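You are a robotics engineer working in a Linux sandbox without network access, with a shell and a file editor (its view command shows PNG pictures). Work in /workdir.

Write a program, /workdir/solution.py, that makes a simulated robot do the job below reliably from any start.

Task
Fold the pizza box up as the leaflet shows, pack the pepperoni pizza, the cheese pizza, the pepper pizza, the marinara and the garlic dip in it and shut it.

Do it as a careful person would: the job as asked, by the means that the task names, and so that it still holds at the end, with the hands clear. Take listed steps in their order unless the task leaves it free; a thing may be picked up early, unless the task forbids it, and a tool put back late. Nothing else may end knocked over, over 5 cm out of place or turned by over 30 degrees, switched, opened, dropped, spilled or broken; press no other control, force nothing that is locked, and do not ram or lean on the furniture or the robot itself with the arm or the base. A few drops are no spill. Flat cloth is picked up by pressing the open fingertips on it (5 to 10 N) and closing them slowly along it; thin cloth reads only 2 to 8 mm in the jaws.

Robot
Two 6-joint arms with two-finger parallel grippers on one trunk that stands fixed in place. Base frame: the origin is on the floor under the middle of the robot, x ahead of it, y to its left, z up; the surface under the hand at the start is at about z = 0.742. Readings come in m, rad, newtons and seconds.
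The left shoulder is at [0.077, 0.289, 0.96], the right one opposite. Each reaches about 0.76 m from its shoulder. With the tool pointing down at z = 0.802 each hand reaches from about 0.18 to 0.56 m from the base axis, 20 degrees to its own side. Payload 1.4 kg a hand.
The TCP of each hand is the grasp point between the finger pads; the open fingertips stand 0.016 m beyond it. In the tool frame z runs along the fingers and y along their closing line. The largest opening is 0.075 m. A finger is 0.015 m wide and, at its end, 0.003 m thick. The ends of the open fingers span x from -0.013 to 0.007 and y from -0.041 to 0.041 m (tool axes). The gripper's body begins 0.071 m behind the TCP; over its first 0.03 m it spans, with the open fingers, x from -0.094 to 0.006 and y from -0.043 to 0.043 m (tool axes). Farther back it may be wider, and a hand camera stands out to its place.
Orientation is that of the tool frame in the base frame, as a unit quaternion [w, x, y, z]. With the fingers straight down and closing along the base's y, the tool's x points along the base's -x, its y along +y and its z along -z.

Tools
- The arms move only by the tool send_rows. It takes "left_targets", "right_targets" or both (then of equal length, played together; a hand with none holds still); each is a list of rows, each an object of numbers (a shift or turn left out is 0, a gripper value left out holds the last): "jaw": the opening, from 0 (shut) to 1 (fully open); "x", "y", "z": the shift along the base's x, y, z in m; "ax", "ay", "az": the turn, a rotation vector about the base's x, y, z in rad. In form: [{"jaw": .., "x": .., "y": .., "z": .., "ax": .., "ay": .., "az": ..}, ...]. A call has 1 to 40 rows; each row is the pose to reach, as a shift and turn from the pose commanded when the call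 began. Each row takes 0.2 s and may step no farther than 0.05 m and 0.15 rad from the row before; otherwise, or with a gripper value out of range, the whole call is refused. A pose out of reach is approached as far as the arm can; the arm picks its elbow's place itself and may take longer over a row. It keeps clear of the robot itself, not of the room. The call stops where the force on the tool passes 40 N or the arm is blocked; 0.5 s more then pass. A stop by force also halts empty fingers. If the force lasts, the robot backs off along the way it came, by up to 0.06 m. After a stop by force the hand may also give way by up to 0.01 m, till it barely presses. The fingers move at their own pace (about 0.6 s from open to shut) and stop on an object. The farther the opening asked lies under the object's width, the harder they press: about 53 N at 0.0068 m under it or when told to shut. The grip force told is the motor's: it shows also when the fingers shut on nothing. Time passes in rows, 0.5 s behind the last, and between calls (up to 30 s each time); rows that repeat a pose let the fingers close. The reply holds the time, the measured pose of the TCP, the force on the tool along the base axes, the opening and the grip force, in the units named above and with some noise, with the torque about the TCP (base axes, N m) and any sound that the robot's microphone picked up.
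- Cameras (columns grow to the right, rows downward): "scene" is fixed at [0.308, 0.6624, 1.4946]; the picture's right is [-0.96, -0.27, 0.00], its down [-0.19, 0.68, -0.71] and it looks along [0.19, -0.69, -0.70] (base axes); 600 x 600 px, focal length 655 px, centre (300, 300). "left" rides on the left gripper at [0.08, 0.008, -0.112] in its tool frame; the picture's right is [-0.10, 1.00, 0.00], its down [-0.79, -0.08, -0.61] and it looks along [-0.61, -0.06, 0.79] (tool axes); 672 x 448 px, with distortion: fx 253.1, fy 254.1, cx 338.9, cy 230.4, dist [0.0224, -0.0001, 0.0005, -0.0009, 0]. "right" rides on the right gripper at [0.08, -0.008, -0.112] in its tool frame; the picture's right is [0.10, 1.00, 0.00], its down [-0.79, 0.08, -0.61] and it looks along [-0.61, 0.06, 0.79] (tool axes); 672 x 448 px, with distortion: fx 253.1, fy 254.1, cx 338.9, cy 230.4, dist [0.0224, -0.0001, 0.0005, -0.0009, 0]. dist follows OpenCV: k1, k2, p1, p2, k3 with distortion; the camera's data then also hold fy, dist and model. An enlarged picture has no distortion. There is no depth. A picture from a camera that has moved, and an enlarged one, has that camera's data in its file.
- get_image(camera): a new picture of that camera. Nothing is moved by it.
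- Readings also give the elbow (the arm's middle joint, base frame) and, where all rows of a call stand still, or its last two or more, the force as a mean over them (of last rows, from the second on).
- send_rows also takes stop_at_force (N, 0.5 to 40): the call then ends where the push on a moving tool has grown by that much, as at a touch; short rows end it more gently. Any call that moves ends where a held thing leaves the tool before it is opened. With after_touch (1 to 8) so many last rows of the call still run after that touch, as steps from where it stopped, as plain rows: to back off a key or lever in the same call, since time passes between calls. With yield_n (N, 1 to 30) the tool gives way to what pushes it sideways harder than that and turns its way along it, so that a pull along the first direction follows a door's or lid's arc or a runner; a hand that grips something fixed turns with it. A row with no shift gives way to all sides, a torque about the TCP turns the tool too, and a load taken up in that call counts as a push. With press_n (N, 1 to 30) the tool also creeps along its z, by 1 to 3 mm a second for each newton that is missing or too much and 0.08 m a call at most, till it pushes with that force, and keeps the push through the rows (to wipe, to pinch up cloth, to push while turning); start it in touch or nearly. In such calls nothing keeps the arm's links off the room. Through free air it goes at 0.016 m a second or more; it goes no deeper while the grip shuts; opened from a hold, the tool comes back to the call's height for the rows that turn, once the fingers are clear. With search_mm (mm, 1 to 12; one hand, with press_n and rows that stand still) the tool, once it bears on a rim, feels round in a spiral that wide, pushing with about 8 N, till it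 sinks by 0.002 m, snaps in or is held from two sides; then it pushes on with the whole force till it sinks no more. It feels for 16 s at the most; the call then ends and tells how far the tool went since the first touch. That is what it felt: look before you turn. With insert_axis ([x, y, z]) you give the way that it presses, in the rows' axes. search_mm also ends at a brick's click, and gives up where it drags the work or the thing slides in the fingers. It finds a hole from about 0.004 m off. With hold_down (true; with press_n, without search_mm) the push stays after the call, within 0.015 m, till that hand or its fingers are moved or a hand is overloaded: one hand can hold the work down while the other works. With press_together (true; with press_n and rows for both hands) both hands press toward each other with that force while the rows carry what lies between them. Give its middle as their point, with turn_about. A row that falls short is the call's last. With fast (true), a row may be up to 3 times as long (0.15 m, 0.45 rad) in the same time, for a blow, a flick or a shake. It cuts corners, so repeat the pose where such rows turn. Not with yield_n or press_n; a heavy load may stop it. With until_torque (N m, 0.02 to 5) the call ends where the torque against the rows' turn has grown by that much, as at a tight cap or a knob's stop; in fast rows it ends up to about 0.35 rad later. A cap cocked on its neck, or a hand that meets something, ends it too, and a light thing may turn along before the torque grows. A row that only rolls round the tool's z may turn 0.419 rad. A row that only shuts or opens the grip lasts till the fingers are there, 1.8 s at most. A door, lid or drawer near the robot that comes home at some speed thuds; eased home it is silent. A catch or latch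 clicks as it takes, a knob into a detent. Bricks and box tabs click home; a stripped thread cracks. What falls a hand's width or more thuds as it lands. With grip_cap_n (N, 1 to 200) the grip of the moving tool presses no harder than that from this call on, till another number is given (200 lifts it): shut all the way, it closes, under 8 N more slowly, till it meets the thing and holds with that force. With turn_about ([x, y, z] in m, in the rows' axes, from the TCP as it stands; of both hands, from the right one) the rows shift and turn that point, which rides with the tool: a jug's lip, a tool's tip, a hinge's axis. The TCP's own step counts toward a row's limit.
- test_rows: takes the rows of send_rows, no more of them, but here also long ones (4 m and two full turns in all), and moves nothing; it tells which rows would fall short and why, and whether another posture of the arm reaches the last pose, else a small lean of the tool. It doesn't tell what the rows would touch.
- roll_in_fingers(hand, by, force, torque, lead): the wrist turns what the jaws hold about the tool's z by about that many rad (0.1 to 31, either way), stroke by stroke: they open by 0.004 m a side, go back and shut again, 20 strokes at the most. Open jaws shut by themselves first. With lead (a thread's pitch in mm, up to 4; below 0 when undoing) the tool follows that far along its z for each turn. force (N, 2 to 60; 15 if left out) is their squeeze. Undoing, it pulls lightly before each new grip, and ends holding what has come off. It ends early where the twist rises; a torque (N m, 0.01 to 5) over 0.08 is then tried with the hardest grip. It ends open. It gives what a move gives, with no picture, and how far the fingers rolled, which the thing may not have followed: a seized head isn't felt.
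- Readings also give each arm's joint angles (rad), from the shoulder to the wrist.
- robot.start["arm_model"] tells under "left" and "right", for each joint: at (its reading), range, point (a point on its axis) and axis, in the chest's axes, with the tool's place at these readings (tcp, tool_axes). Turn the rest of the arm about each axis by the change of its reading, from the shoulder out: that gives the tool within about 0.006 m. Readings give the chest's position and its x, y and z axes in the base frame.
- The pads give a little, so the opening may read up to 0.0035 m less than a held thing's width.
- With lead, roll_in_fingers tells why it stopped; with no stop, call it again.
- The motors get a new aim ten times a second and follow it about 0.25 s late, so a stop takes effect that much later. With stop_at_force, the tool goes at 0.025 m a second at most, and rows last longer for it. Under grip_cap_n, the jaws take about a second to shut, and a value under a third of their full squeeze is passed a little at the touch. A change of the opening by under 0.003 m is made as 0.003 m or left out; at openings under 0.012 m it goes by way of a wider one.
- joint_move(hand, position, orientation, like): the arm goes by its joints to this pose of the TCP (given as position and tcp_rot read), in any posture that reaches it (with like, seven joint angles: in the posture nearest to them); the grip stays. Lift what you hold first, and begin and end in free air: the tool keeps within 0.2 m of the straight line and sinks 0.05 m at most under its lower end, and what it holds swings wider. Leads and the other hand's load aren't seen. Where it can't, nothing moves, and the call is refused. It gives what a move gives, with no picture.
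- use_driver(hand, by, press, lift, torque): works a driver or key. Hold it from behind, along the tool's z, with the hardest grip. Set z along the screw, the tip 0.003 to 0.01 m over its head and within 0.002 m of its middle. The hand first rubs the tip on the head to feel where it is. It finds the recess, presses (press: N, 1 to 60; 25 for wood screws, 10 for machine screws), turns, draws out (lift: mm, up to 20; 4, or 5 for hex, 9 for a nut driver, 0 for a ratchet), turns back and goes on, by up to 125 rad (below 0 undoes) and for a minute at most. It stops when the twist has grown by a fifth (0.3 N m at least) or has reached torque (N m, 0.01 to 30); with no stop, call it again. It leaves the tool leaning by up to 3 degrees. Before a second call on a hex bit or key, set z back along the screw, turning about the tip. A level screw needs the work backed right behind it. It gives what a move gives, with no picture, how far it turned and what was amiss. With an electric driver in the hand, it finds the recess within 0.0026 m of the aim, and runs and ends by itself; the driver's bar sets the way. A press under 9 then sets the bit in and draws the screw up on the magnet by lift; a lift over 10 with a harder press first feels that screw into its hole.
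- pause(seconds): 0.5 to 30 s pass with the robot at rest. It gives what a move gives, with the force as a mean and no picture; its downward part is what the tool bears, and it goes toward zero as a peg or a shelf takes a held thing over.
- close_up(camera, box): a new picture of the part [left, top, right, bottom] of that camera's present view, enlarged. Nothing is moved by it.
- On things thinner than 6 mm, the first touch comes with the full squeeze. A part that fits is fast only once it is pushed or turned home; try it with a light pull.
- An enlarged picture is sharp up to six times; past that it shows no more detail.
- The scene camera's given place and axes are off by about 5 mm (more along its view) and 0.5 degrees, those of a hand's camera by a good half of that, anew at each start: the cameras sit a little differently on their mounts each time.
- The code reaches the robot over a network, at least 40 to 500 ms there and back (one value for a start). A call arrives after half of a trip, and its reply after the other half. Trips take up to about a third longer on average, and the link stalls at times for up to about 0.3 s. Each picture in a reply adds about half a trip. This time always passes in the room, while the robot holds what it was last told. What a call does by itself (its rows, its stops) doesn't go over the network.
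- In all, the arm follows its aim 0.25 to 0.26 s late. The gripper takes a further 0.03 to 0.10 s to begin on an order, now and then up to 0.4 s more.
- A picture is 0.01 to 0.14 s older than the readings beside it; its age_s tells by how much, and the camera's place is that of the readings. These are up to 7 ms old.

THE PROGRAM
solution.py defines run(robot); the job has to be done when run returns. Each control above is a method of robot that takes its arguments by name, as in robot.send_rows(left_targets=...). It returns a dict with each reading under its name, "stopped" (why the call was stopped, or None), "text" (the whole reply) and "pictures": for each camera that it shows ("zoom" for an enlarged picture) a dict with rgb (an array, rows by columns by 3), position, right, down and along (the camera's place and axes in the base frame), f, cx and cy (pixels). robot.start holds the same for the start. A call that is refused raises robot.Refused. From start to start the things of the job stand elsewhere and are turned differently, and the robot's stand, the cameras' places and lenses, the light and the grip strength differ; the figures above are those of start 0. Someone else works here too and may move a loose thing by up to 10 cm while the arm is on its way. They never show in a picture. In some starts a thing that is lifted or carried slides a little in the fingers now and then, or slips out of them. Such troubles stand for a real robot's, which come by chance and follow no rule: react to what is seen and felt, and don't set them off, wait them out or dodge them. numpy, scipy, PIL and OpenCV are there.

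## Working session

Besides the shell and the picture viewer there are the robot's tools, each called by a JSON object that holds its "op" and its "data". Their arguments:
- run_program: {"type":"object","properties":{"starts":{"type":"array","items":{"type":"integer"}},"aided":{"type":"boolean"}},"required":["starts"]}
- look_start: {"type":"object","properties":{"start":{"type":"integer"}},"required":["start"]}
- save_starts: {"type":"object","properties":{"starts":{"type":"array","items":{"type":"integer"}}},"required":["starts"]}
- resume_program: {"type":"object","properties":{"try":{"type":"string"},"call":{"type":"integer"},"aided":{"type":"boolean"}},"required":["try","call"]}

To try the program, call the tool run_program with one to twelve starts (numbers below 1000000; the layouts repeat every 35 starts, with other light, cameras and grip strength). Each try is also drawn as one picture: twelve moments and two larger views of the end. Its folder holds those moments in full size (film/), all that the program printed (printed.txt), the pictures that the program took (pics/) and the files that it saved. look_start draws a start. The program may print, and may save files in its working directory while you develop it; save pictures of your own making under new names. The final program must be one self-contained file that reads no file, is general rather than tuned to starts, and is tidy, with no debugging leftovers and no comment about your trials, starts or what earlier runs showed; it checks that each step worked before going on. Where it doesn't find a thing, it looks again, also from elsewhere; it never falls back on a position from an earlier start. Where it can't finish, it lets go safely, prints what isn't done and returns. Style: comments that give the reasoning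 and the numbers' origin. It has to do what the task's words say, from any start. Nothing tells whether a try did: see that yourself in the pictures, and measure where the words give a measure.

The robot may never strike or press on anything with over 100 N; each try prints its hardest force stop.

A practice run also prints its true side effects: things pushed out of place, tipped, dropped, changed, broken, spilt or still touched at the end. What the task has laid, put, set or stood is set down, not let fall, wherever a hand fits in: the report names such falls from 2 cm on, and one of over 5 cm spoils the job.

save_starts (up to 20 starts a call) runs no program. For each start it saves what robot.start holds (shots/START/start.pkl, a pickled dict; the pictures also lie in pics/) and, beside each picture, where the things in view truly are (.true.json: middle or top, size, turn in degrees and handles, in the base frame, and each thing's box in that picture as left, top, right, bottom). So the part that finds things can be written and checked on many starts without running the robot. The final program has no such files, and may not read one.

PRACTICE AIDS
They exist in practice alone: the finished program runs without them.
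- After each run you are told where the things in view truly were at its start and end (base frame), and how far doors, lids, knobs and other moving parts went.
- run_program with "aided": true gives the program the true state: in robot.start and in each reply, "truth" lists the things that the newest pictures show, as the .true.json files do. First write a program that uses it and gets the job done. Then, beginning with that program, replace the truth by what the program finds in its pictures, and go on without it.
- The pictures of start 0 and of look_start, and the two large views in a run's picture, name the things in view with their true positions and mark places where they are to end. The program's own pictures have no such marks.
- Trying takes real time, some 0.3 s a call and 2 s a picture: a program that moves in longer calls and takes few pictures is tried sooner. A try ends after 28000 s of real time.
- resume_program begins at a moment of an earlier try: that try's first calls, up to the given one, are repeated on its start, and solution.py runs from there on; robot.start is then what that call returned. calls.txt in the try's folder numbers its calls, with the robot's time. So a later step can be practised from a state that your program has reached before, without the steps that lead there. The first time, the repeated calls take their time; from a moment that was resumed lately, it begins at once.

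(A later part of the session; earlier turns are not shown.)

```bash
cd /workdir && ls && cat exp.py && cat mk last dry && wc -l src/*.py
```

```text
dry
exp.py
exp0.py
exp_lid.py
last
lib0.py
m.pkl
mk
old
pics
runs
shots
solution.py
src
start0
tools
v
@guarded
def run(robot):
    cell=begin(robot,'/workdir/m.pkl');b=cell.belief
    slide_box(cell,370,20)
    shut_lid(cell)
#!/bin/bash
# mk exp.py : builds a development solution.py
cd /workdir; cat src/[0-9]*.py src/dev.py ${1:-exp.py} > solution.py; python3 -c "import ast;ast.parse(open('solution.py').read())"
#!/bin/bash
# last [cols scale glob...] : prints the newest run's log and makes v/m.png
cd /workdir; d=$(ls -dt runs/* | head -1); echo $d; grep -v "^out of reach" $d/log.txt | cut -c1-200 | head -${N:-70}; grep -c "^out of reach" $d/log.txt; cat $d/printed.txt; rm -f v/m.png
if [ -n "$1" ]; then c=$1; s=$2; shift 2; python3 tools/mont.py v/m.png $c $s $(for g in "$@"; do ls $d/$g; done); fi
#!/bin/bash
# dry : runs exp.py offline from m.pkl
cd /workdir; python3 -c "
exec(open('tools/off.py').read())
guarded=lambda f:f
begin=lambda r,f=None:resumed(f)
exec(open('exp.py').read());run(None)" 2>&1 | grep -v '^    [a-z~^]\|^  File\|^      '
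   79 src/01_geom.py
  121 src/02_box.py
   60 src/03_arm.py
   82 src/04_solids.py
   75 src/05_view.py
  328 src/06_belief.py
   56 src/07_find.py
  420 src/08_motion.py
  158 src/09_fold.py
  198 src/10_front.py
   93 src/11_lid.py
   87 src/dev.py
 1757 total
```

{"op": "resume_program", "data": {"try": "069_start10", "call": 500, "aided": true}}

```text
start 10: the program ran to its end; ended at 1738 s after 58 calls; force stops 0; side effects: pz box lid is still touched; picture: runs/071_start10/film.png
truly, at the start (base frame, m): pizza box middle [0.381, -0.158, 0.737], turned -94.0 degrees; pepperoni pizza middle [0.582, 0.08, 0.753], turned -96.0 degrees; pizza box inside top [0.383, -0.158, 0.738], turned -94.0 degrees; cheese pizza middle [0.509, 0.088, 0.753], turned -94.0 degrees; pepper pizza middle [0.435, 0.096, 0.753], turned -97.0 degrees; marinara middle [0.368, 0.144, 0.754], turned -96.0 degrees; garlic dip middle [0.359, 0.065, 0.754], turned -96.0 degrees; orange t-shirt middle [0.399, 0.347, 0.762], its own corners (two of the hem, then the upper outer ends) [[0.416, 0.289, 0.741], [0.373, 0.32, 0.737], [0.434, 0.352, 0.736], [0.254, 0.362, 0.742]], the middle of its top edge [0.366, 0.391, 0.737], 20% lying open; pizza box left front ear middle [0.286, -0.036, 0.737], turned to -0.0 degrees (shut 90.0, open 0.0); pizza box wall top middle [0.252, -0.15, 0.737], turned to -0.0 degrees (shut 90.0, open 0.0); pizza box front wall middle [0.28, -0.152, 0.737], turned to -0.0 degrees (shut 90.0, open 0.0); pizza box inner wall middle [0.225, -0.148, 0.737], turned to 0.0 degrees (shut 90.0, open 0.0); wooden serving board middle [0.468, 0.093, 0.739], turned -96.0 degrees; pizza box left side middle [0.388, -0.042, 0.737], turned to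 0.0 degrees (shut 90.0, open 0.0); pizza box right front ear middle [0.271, -0.268, 0.737], turned to -0.0 degrees (shut 90.0, open 0.0); yo-yo middle [0.592, 0.209, 0.751], turned -96.0 degrees
truly, at the end (base frame, m): pizza box middle [0.394, -0.141, 0.737], turned -69.0 degrees; pepperoni pizza middle [0.582, 0.08, 0.753], turned -96.0 degrees; cheese pizza middle [0.509, 0.088, 0.753], turned -94.0 degrees; marinara middle [0.368, 0.144, 0.754], turned -96.0 degrees; garlic dip middle [0.359, 0.065, 0.754], turned -96.0 degrees; pizza box lid flap middle [0.345, -0.161, 0.836], turned to 90.6 degrees (shut 90.0, open 0.0); pizza box left lid wing middle [0.369, -0.058, 0.805], turned to 92.2 degrees (shut 90.0, open 0.0); pizza box lid middle [0.412, -0.134, 0.82], turned to 67.6 degrees (shut 90.0, open 0.0); pizza box wall top middle [0.326, -0.168, 0.786], turned to 86.1 degrees (shut 90.0, open 0.0); pizza box right lid wing middle [0.433, -0.219, 0.805], turned to 91.7 degrees (shut 90.0, open 0.0); pizza box inner wall middle [0.329, -0.167, 0.762], turned to 93.1 degrees (shut 90.0, open 0.0); pizza box left side middle [0.361, -0.056, 0.761], turned to 89.6 degrees (shut 90.0, open 0.0); pizza box front wall middle [0.323, -0.169, 0.761], turned to 89.4 degrees (shut 90.0, open 0.0); pizza box right front ear middle [0.349, -0.226, 0.762], turned to 89.6 degrees (shut 90.0, open 0.0); pizza box right side middle [0.428, -0.226, 0.761], turned to 89.5 degrees (shut 90.0, open 0.0); pizza box back wall middle [0.468, -0.112, 0.761], turned to 83.9 degrees (shut 90.0, open 0.0)
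truly, parts that move: pizza box left front ear turns from 90 (shut) to 0 (open) degrees: -0 at the start, -0 to 89.6 on the way, 89.6 at the end; pizza box wall top turns from 90 (shut) to 0 (open) degrees: -0 at the start, -0 to 86.2 on the way, 86.1 at the end; pizza box front wall turns from 90 (shut) to 0 (open) degrees: -0 at the start, -0 to 89.4 on the way, 89.4 at the end; pizza box inner wall turns from 90 (shut) to 0 (open) degrees: 0 at the start, 0 to 93.1 on the way, 93.1 at the end; pizza box left side turns from 90 (shut) to 0 (open) degrees: 0 at the start, 0 to 89.6 on the way, 89.6 at the end; pizza box right front ear turns from 90 (shut) to 0 (open) degrees: -0 at the start, -0 to 89.6 on the way, 89.6 at the end; pizza box right side turns from 90 (shut) to 0 (open) degrees: 89.2 at the start, 89.2 to 89.5 on the way, 89.5 at the end; pizza box left back ear turns from 90 (shut) to 0 (open) degrees: 84.6 at the start, 84.4 to 91.9 on the way, 89.2 at the end
```

```bash
cd /workdir && ./last 3 0.55 'snap_*' && cat src/11_lid.py
```

```text
runs/071_start10
chose left 0.2 slide_path (left (35 50 0 180 25 0) (370 -156 737)) None
  look 503_left q=0.85 E inner=97(93) T back=36 front=89 inner=93 L=89 lbe=85 lf=92 lfe=90 lid=11 top=86 box=(412 -160 737 y33 t0)
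#507 work [0. 0. 0.] l tip [ 22.  103.9  24.6] err [ 0.3 -2.7  0.1] rot [-0.7  0.   0.4] F [ 1.9 -1.4  0.1] gap 2.1/53 T lbe=84 rbe=85 box=(376 -158 738 y20 t1)
  look 510_left q=0.90 E dbox=[1.  2.6 0.3 1. ] T lip=91 rf=92 box=(376 -157 737 y20 t0)
chose right 1.9 side_hold_path (-1 -40 0 33) None
  look 513_right q=0.88 E inner=97(93) dbox=[-2.2  2.   0.3  0.5] T R=89
#514 held r tip [-41.6 -72.5  44.8] err [-1.6 -1.8 -3.9] rot [-1.   0.2  0.2] F [ 0.2 -1.4 15.2] gap 0.0/36 
pusher 25.05 (1 42 12)
#519 work [-0.7  0.7  1.6] l tip [186.2  50.1  86.5] err [-0.5 -0.2 -0.1] rot [0.2 0.4 0.4] F [ 1.  -1.5 -0.4] gap 74.0/0 
#525 work [-0.7  0.4  0.7] l tip [ 74.7  50.9 158.6] err [ 0.2  0.6 -2. ] rot [0.7 0.5 0.4] F [ 1.8 -1.2 -0.9] gap 74.0/1 T lbe=88 lid=18 R=90 rbe=88 box=(376 -157 737 y21 t0)
#528 work [-0.9  0.4  0.8] l tip [  0.6  51.7 159.8] err [ 2.   1.4 -1.5] rot [ 0.5 -0.1  0.3] F [ 2.5 -0.7  0.5] gap 74.0/0 T back=90 lid=21 rbe=90
#531 work [-1.1 -0.  -0.3] l tip [-31.7  51.7 132. ] err [ 0.8 -1.6  1.7] rot [-0.4 -0.   0.1] F [1.1 1.9 1. ] gap 44.7/0 T lid=47 box=(374 -157 737 y21 t0)
  snap 532 
#532 held r tip [-41.7 -71.6  45.3] err [-1.7 -0.9 -3.4] rot [-0.3  0.5 -0. ] F [-0.5 -0.8 14. ] gap 0.0/37 
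  snap 534 T lbe=90 lid=46 box=(373 -157 737 y22 t0)
MARK swung call 535 t 1659.50
#536 work [-0.5 -0.2 -0.9] l tip [-37.8  50.3 107.5] err [-2.6 -2.   2.1] rot [-0.1  0.2 -0.6] F [0.5 0.2 1.7] gap 54.8/0 T lid=56 lip=92 box=(372 -157 737 y23 t0)
  snap 537 
#540 work [ 0.3  0.4 -1. ] l tip [-23.5  50.7  84. ] err [-1.1 -0.5  3.1] rot [-0.1 -0.2 -0. ] F [-0.4  0.8  1. ] gap 65.0/0 T lid=64 lip=103 box=(381 -154 737 y23 t0)
  snap 541 
#543 work [ 0.1 -0.3 -1.7] l tip [-27.2  49.6  70.7] err [-0.5 -1.9  2.2] rot [-0.5 -0.  -0. ] F [-0.1  0.9  2. ] gap 62.2/1 T lid=74 lip=105 box=(382 -154 737 y23 t0)
  snap 544 
#546 work [-0.  -0.3 -1.7] l tip [-28.9  49.2  65.4] err [ 0.7 -2.2  2.7] rot [-0.6 -0.2  0. ] F [-1.1  0.3  2.4] gap 62.1/0 T lid=80 lip=96
  snap 547 
#549 work [ 0.   0.4 -1. ] l tip [-22.4  51.7  56.8] err [-0.9 -3.2  2.2] rot [-0.5  0.4  0.1] F [-0.2 -1.1  1. ] gap 29.7/0 T back=88 lbe=89 lid=91 lip=90 box=(398 -146 737 y22 t0)
  snap 550 
  snap 553 T back=89 L=90 lbe=92 lid=93 lip=89 box=(394 -140 737 y21 t0)
MARK pressed call 554 t 1704.80
  snap 556 T back=84 lbe=89 lid=68 lip=91 rbe=89 box=(394 -141 737 y21 t0)
  snap 558 T rfe=90
0


def lid_step(belief, side, rotation, radius, back, lid, force=0.0, spare=0.0):
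    """Shut fingers that reach in from one side and touch the lid's outer face, so far from its crease."""
    folds = {"back": back, "lid": lid}
    panel = belief.panels(folds)["lid"]
    frame = pose(apply(panel, (HALF_X + WALL + radius, side * 60, 0)), belief.box[:3, :3])
    step = fingers_at(frame, (0, 0, 0), rotation, folds=folds)
    points = apply(inverse(panel) @ step.tool, hand_points(0))
    depth = points[side * points[:, 1] < HALF_Y, 2].max() + CARD / 2 + spare
    return step._replace(tool=pose(-depth * panel[:3, 2]) @ step.tool, push=np.r_[force * panel[:3, 2], 0, 0, 0])


def side_options(belief, path):
    return {hand: [(abs(lean - 55) / 5 + abs(ahead) / 10, partial(path, belief, side, leaning(side * (ahead - 90), lean)))
                   for lean, ahead in itertools.product((45, 55, 62), (0, 15, -20))]
            for hand, side in zip(HANDS, (1, -1))}


def raise_path(belief, side, rotation):
    """The finger comes down to the lid's crease as soon as there is room, so that the back wall's crease takes the bend."""
    def step(back, **more):
        return lid_step(belief, side, rotation, np.clip(62 / sin(max(back, 5)) - WALL, 0, 125), back, belief["lid"], **more)

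    under, free = step(belief["back"], spare=12), step(50, spare=12)
    up = [step(back, force=2) for back in spaced(belief["back"], 90)]
    return [drawn_back(under, 55), under], up, [step(75), step(60), free, drawn_back(free, 55)]


def raise_lid(cell):
    belief = cell.belief
    hand, make = cell.reach_for(side_options(belief, raise_path), ("back", "lid", "left flap", "right flap"), held=ON_BASE)
    near, up, leave = make()
    cell.move(hand, near, speed=60)
    cell.work(hand, up, stride=12, most=8)
    cell.wait(30);snap(cell,r=250)
    cell.move(hand, leave, speed=70)
    belief.box_may_slide(4)
    belief.assume("back", 54, 10)
    belief.loosen("lid", 3)
    cell.inspect(hand)


def side_hold_path(belief, side, x, ahead, lean):
    """The slanted edges of the shut fingers lie across the top of a side wall."""
    point = apply(belief.box, (x, side * HALF_Y, WALL))
    rotation = belief.box[:3, :3] @ rz(side * (ahead - 90)) @ ry(-lean) @ rz(180) @ DOWN
    step = Step(pose(point, rotation) @ pose((16, 0, -4)), 0)
    return [raised(step, 50), raised(step, 5)], [bearing_on(step, point, belief.box[:3, :3] @ (0, -side, -15))]


def shut_path(belief, side, lean, ahead):
    """The open jaws reach in from one side: the rear fingertip pushes the lid, the front one catches and tucks the lip."""
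    def step(back, lid, radius, gap=OPEN - 1, roll=0, spare=0.0):
        folds = {"back": back, "lid": lid}
        panel = belief.panels(folds)["lid"]
        frame = pose(apply(panel, (HALF_X + WALL + radius, side * 58, 0)), belief.box[:3, :3] @ ry(-roll) @ rz(side * ahead))
        step = fingers_at(frame, (-gap / 2, 0, 0), rz(-side * 90) @ ry(-lean), gap, folds=folds)
        points = apply(step.tool, hand_points(gap))
        points = apply(inverse(panel), points[apply(inverse(frame), points)[:, 0] > -1])
        depth = points[(side * points[:, 1] < HALF_Y) & (points[:, 0] < 272), 2].max() + CARD / 2 + spare
        return step._replace(tool=pose(-depth * panel[:3, 2]) @ step.tool, push=np.r_[(not spare) * panel[:3, 2], 0, 0, 0])

    back, lid = belief["back"], belief["lid"]
    behind = step(back, lid, 115, spare=8)
    return ([drawn_back(behind, 55), behind], [step(back, lid, 115), step(70, lid + 5, 115), step(88, 25, 120), step(88, 52, 120, 45)],
            [step(87, 62, 105, 55, 5), step(86, 70, 80, 65, 10), step(86, 80, 80, 63, 10), step(86, 87, 80, 63, 3)],
            [step(88, 92, 85, 30)])


def shut_lid(cell):
    belief = cell.belief
    options = [(abs(ahead) / 15 + abs(lean - 40) / 4, partial(side_hold_path, belief, -1, -40, ahead, lean))
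               for ahead, lean in itertools.product((0, 15, 30), (33, 40))]
    holder, make = cell.reach_for(options, ("right",), ["right"])
    over, hold = make()
    cell.move(holder, over + hold, speed=50, rest=2);show(cell,holder,'held')
    hand = OTHER[holder]
    planner = Planner(cell, hand, ("lid", "lip"))
    paths = [(abs(ahead) / 5 + abs(lean - 50) / 5, partial(shut_path, belief, 1, lean, ahead)) for lean, ahead in itertools.product((42, 50, 56), (0, 12, -12))]
    cost, make = planner.best((dislike, sum(make(), []), make) for dislike, make in paths)
    note('pusher',cost,brief(make.args[1:]))
    near, swing, lower, down = make()
    cell.go(hand, near[0])
    cell.move(hand, near, speed=60)
    cell.work(hand, swing, stride=30, most=3);snap(cell,cam=hand);show(cell,holder,'held')
    belief.assume("back", 87, 2);belief.assume("lid", 55, 3)
    cell.move(holder, [over[1], drawn_back(over[1], 80)], speed=50);snap(cell,cam=hand);mark(cell,'swung')
    for s in lower+down:
        cell.work(hand, [s], stride=30, most=4);snap(cell,cam=hand)
    cell.move(hand,[bearing_on(down[-1],apply(down[-1].tool,TIP),(0,0,-10))],rest=4);cell.wait(30)
    snap(cell,cam=hand);mark(cell,'pressed')
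    cell.lift_off(hand);snap(cell,cam=hand);cell.wait(30);snap(cell)
```

View /workdir/v/m.png

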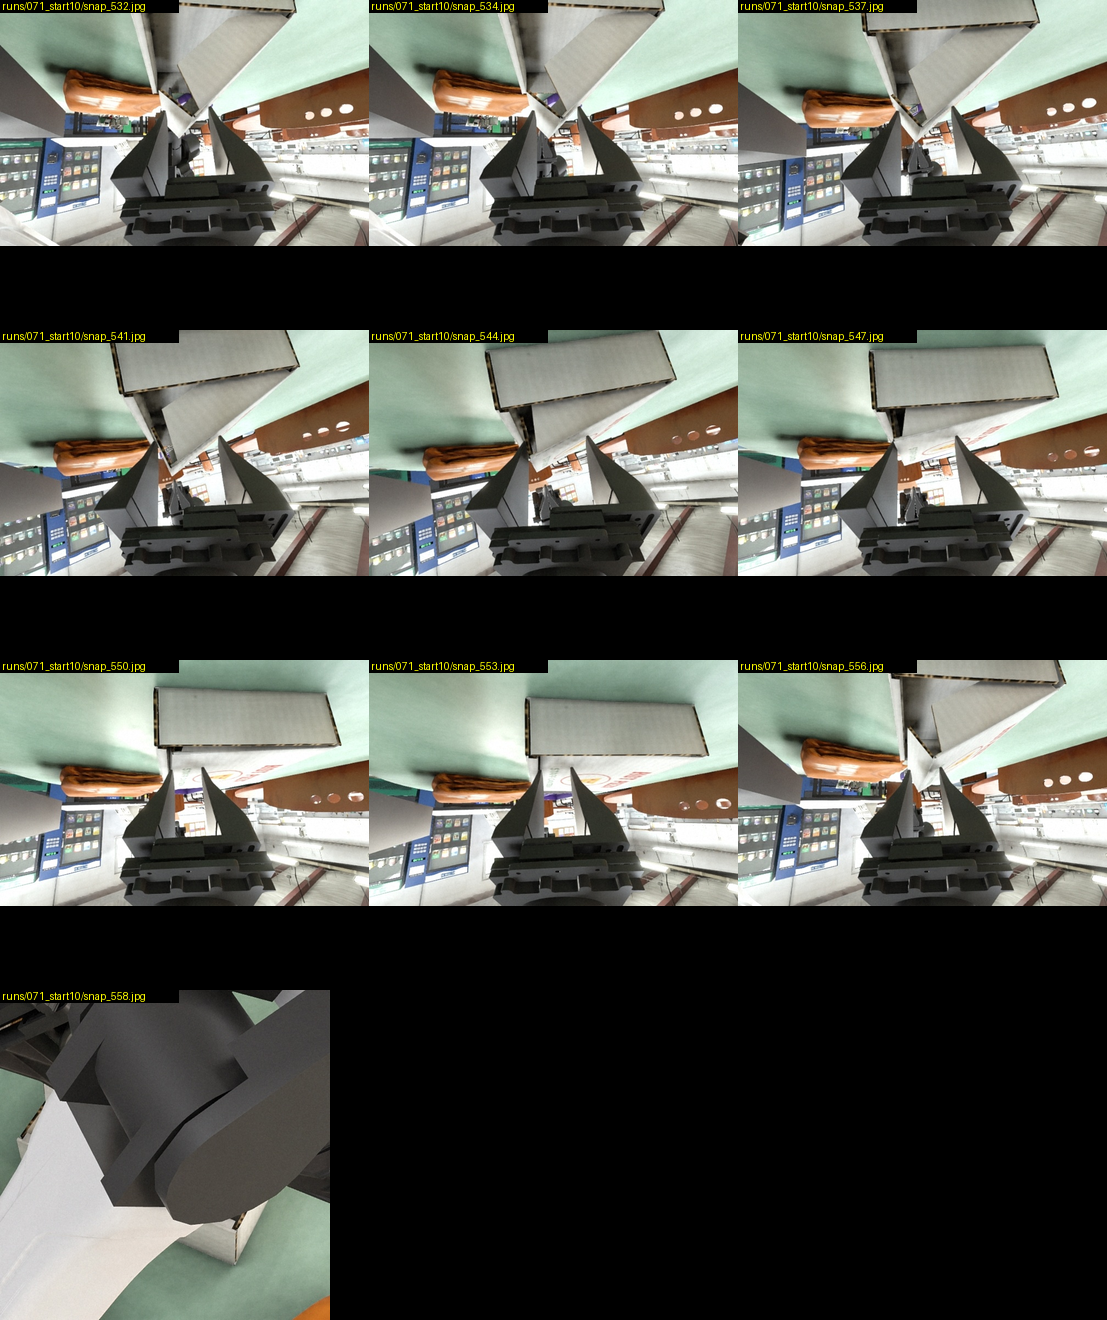

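```bash
cd /workdir
cat src/01_geom.py src/02_box.py src/04_solids.py
```

```text
import itertools
import re
from collections import namedtuple
from functools import partial

import cv2
import numpy as np
from scipy.ndimage import map_coordinates
from scipy.spatial import ConvexHull, cKDTree
from scipy.spatial.transform import Rotation

# Lengths are in millimetres and angles in degrees throughout, except for joint angles and
# rotation vectors (rad). Poses are 4 x 4 matrices. Only the calls to the robot use metres.

HANDS = ("left", "right")


def turn(vector):
    return Rotation.from_rotvec(vector).as_matrix()


def rotvec(matrix):
    return Rotation.from_matrix(matrix).as_rotvec()


def rx(degrees):
    return turn([np.radians(degrees), 0, 0])


def ry(degrees):
    return turn([0, np.radians(degrees), 0])


def rz(degrees):
    return turn([0, 0, np.radians(degrees)])


def sin(degrees):
    return np.sin(np.radians(degrees))


def cos(degrees):
    return np.cos(np.radians(degrees))


def unit(vector):
    vector = np.asarray(vector, float)
    return vector / np.maximum(np.linalg.norm(vector, axis=-1, keepdims=True), 1e-9)


def pose(position=(0, 0, 0), rotation=np.eye(3)):
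    matrix = np.eye(4)
    matrix[:3, :3], matrix[:3, 3] = rotation, position
    return matrix


def inverse(matrix):
    return pose(-matrix[:3, 3] @ matrix[:3, :3], matrix[:3, :3].T)


def apply(matrix, points):
    return np.asarray(points, float) @ matrix[:3, :3].T + matrix[:3, 3]


def about(point, vector):
    """The turn by a rotation vector about an axis through a point."""
    rotation = turn(vector)
    return pose(point - rotation @ point, rotation)


def between(first, last, share):
    swing = rotvec(last[:3, :3] @ first[:3, :3].T)
    return pose(first[:3, 3] + share * (last[:3, 3] - first[:3, 3]), turn(share * swing) @ first[:3, :3])


def read_pose(reading, hand):
    w, x, y, z = reading[hand + "_tcp_rot"]
    return pose(1000 * np.array(reading[hand + "_position"]), Rotation.from_quat([x, y, z, w]).as_matrix())


# ---------------------------------------------------------------------------------------------
# The box. Its frame lies in the middle of the base, half way through the card, with x toward
# the lid and y to the left. The outlines are those of the flat blank, measured from above.
# ---------------------------------------------------------------------------------------------

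CARD = 3.0
HALF_X, HALF_Y = 76.5, 91.5    # the creases round the base
WALL = 49.5                    # from a wall's crease to its upper edge
EAR_X = 73.5                   # the ears' creases


def mirrored(half):
    return half + [(x, -y) for x, y in reversed(half)]


def blank_panels():
    """name: (parent, a point of the crease, the crease's axis, convex outline)."""
    panels = {
        "base": (None, (0, 0), (0, 0), mirrored([(76.5, 91.5), (-76.5, 91.5)])),
        "front": ("base", (-76.5, 0), (0, 1), mirrored([(-76.5, 93.2), (-125.8, 93.2)])),
        "top": ("front", (-125.8, 0), (0, 1), mirrored([(-125.8, 89), (-132.5, 89)])),
        "inner": ("top", (-132.5, 0), (0, 1), mirrored([(-132.5, 89), (-179.3, 86)])),
        "back": ("base", (76.5, 0), (0, -1), mirrored([(126, 92), (76.5, 92)])),
        "lid": ("back", (126, 0), (0, -1), mirrored([(270, 88), (126, 88)])),
        "lip": ("lid", (270, 0), (0, -1), mirrored([(313, 70.5), (270, 83.3)])),
    }
    for side, s in (("left", 1), ("right", -1)):
        ear = [(73.5, 95.3), (132, 95.3), (132, 129.2), (112, 139.2), (73.5, 139.2)]
        flap = [(134, 88), (136, 96.5), (141, 104), (149.5, 111.7), (163, 120.6), (179, 128.7),
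                (248.5, 128.7), (265.5, 88)]
        panels[side] = ("base", (0, s * 91.5), (s, 0),
                        [(75, s * 91.5), (75, s * 141.2), (-75, s * 141.2), (-75, s * 91.5)])
        panels[side + " back ear"] = (side, (73.5, 0), (0, -1), [(x, s * y) for x, y in ear])
        panels[side + " front ear"] = (side, (-73.5, 0), (0, 1), [(-x, s * y) for x, y in ear])
        panels[side + " flap"] = ("lid", (0, s * 86.7), (s, 0), [(x, s * y) for x, y in flap])
    return panels


PANELS = blank_panels()
CREASES = [name for name in PANELS if name != "base"]


def panel_poses(angles):
    """For each panel, the motion that takes it from the flat blank to the folded box."""
    poses = {"base": np.eye(4)}
    for name in CREASES:
        parent, point, axis, _ = PANELS[name]
        poses[name] = poses[parent] @ about(np.r_[point, 0.0], np.radians(angles[name]) * np.r_[axis, 0.0])
    return poses


def sides_of(outline):
    """Start, end and outward normal of each side of a convex outline."""
    start = np.array(outline, float)
    end = np.roll(start, -1, 0)
    normal = unit((end - start)[:, ::-1] * [1, -1])
    normal *= np.sign(np.sum(normal * (start - start.mean(0)), 1))[:, None]
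    return start, end, normal


PANEL_SIDES = {name: sides_of(panel[3]) for name, panel in PANELS.items()}


def outside(name, points):
    """How far points of the blank's plane lie outside a panel (below 0 inside it)."""
    start, _, normal = PANEL_SIDES[name]
    return (points[..., :2] @ normal.T - np.sum(start * normal, 1)).max(-1)


def blank_edges(spacing=4.0):
    """Points along the blank's edges: their panel, place, outward normal, and whether they lie on a crease.

    Creases count as edges round the two panels that end up on top of the box.
    """
    found = []
    for number, name in enumerate(PANELS):
        sides = list(zip(*PANEL_SIDES[name]))
        for s in (1, -1) * (name == "base"):    # the slots for the tabs
            start, end, normal = sides_of([(-72, s * 32), (-67.3, s * 32), (-67.3, s * 69), (-72, s * 69)])
            sides += zip(start, end, -normal)
        for start, end, normal in sides:
            count = max(1, int(np.linalg.norm(end - start) / spacing))
            for share in (np.arange(count) + 0.5) / count:
                point = start + share * (end - start)
                creased = any(outside(other, point + 0.5 * normal) < 0 for other in PANELS if other != name)
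                if name == "inner" and normal[0] < -0.9 and 33 < abs(point[1]) < 68:
                    point = point + 3 * normal    # the tabs
                if not creased or name in ("top", "lid"):
                    found.append((number, np.r_[point + creased * (normal * (1, 0)), 0], np.r_[normal, 0], creased))
    return [np.array(column) for column in zip(*found)]


EDGE_PANEL, EDGE_POINT, EDGE_NORMAL, EDGE_CREASED = blank_edges()


def carries(crease, panel):
    return panel is not None and (panel == crease or carries(crease, PANELS[panel][0]))


CARRIES = np.array([[carries(crease, panel) for panel in PANELS] for crease in PANELS])

def carried_edges(*creases):
    """Which edge points move with any of these creases."""
    return CARRIES[[list(PANELS).index(name) for name in creases]].any(0)[EDGE_PANEL]


def crease_frame(name, along=0.0):
    """A frame of the flat blank on a crease, by its panel's middle: x along it, y into the panel."""
    _, point, axis, outline = PANELS[name]
    x = np.r_[axis, 0.0]
    ends = np.array(outline) @ axis
    return pose(np.r_[point, 0] + x * (along + (ends.min() + ends.max()) / 2), np.c_[x, np.cross((0, 0, 1), x), (0, 0, 1)])


def width_of(name):
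    """From a panel's crease to its far edge."""
    outline = np.array(PANELS[name][3])
    return apply(inverse(crease_frame(name)), np.c_[outline, np.zeros(len(outline))])[:, 1].max()



# ---------------------------------------------------------------------------------------------
# Convex solids, to tell what a camera can see and what a hand would meet.
# ---------------------------------------------------------------------------------------------

def solid(corners):
    """The planes (n, d) of the corners' hull: n . x + d < 0 inside."""
    return np.unique(ConvexHull(corners).equations.round(5), axis=0)


def lofted(*layers):
    """Corners in the tool frame, from layers (height over the fingertips, x from, to, y from, to)."""
    return np.array([(x, y, TIP[2] - h) for h, x0, x1, y0, y1 in layers for x in (x0, x1) for y in (y0, y1)])


# The gripper as measured in pictures from the side. A finger is a triangular plate: its edge on
# the camera's side is straight, the other slants at 45 degrees.
FINGER_PARTS = [lofted((0, -4.5, 6.5, 0, 2.2), (28, -32, 7, 0, 6.8)),
                lofted((28, -32, 7, 0, 6.8), (55, -62, 7, 1, 18.5)),
                lofted((55, -62, 7, 1, 18.5), (66, -94, 7, 2, 23.5), (83, -94, 7, 2, 23.5))]
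HAND_PARTS = [lofted((77, -94, 7, -43, 43), (105, -94, 7, -43, 43)),
              lofted((105, -72, -16, -28, 28), (210, -72, -16, -28, 28)),
              lofted((133, -16, 75, -12, 12), (143, -16, 75, -12, 12)),
              lofted((123, 72, 100, -20, 20), (153, 72, 100, -20, 20))]
FINGER_SOLIDS = {s: [solid(part * [1, s, 1]) for part in FINGER_PARTS] for s in (1, -1)}
HAND_SOLIDS = [solid(part) for part in HAND_PARTS]
PANEL_SOLIDS = [solid([(x, y, z) for x, y in panel[3] for z in (-CARD / 2, CARD / 2)]) for panel in PANELS.values()]


def wireframe(parts, spacing=14):
    """Points along the edges of eight-cornered parts."""
    return np.unique(np.vstack([np.linspace(part[i], part[i | bit], 2 + int(np.linalg.norm(part[i] - part[i | bit]) / spacing))
                                for part in parts for i in range(8) for bit in (1, 2, 4)]).round(2), axis=0)


FINGER_POINTS, HAND_POINTS = wireframe(FINGER_PARTS), wireframe(HAND_PARTS, 25)


def hand_points(gap):
    finger = FINGER_POINTS + (0, gap / 2, 0)
    return np.r_[finger, finger * (1, -1, 1), HAND_POINTS]


def block(low, high):
    return np.c_[np.r_[np.eye(3), -np.eye(3)], np.r_[-np.asarray(high, float), low]]


def hand_solids(tool, gap, with_camera=True):
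    """(pose, planes) of a gripper's parts."""
    parts = [(tool @ pose((0, s * gap / 2, 0)), planes) for s in (1, -1) for planes in FINGER_SOLIDS[s]]
    return parts + [(tool, planes) for planes in HAND_SOLIDS[:4 if with_camera else 2]]


def link_solids(points, axes):
    """(pose, planes) of square beams round an arm's links and its wrist motor."""
    wrist = points[5] + axes[5] * ((points[4] - points[5]) @ axes[5])
    parts = []
    for first, last, across in ((points[1], points[2], axes[1]), (points[2], points[3], axes[1]),
                                (points[3], wrist, axes[1]), (wrist, wrist + 60 * unit(points[4] - wrist), axes[1])):
        along = unit(last - first)
        frame = pose(first, np.c_[along, across, np.cross(along, across)])
        parts.append((frame, block((-40, -42, -42), (np.linalg.norm(last - first) + 40, 42, 42))))
    return parts


def hides(frame, planes, eye, points, margin):
    """Which of the lines from the eye to the points pass through a solid grown by a margin."""
    normals = planes[:, :3] @ frame[:3, :3].T
    gap = (eye - frame[:3, 3]) @ normals.T + planes[:, 3] - margin
    rate = (points - eye) @ normals.T
    crossing = -gap / np.where(np.abs(rate) < 1e-9, 1e-9, rate)
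    enter = np.where(rate <= -1e-9, crossing, 0).max(1, initial=0)
    leave = np.where(rate > -1e-9, crossing, 1).min(1, initial=1)
    return enter < leave

def distance_to(solids):
    """A function that tells how near any of its points comes to any of the (pose, planes)."""
    planes = np.vstack([planes @ inverse(frame) for frame, planes in solids])
    firsts = np.cumsum([0] + [len(planes) for _, planes in solids[:-1]])
    return lambda points: np.maximum.reduceat(points @ planes[:, :3].T + planes[:, 3], firsts, axis=1).min()
```

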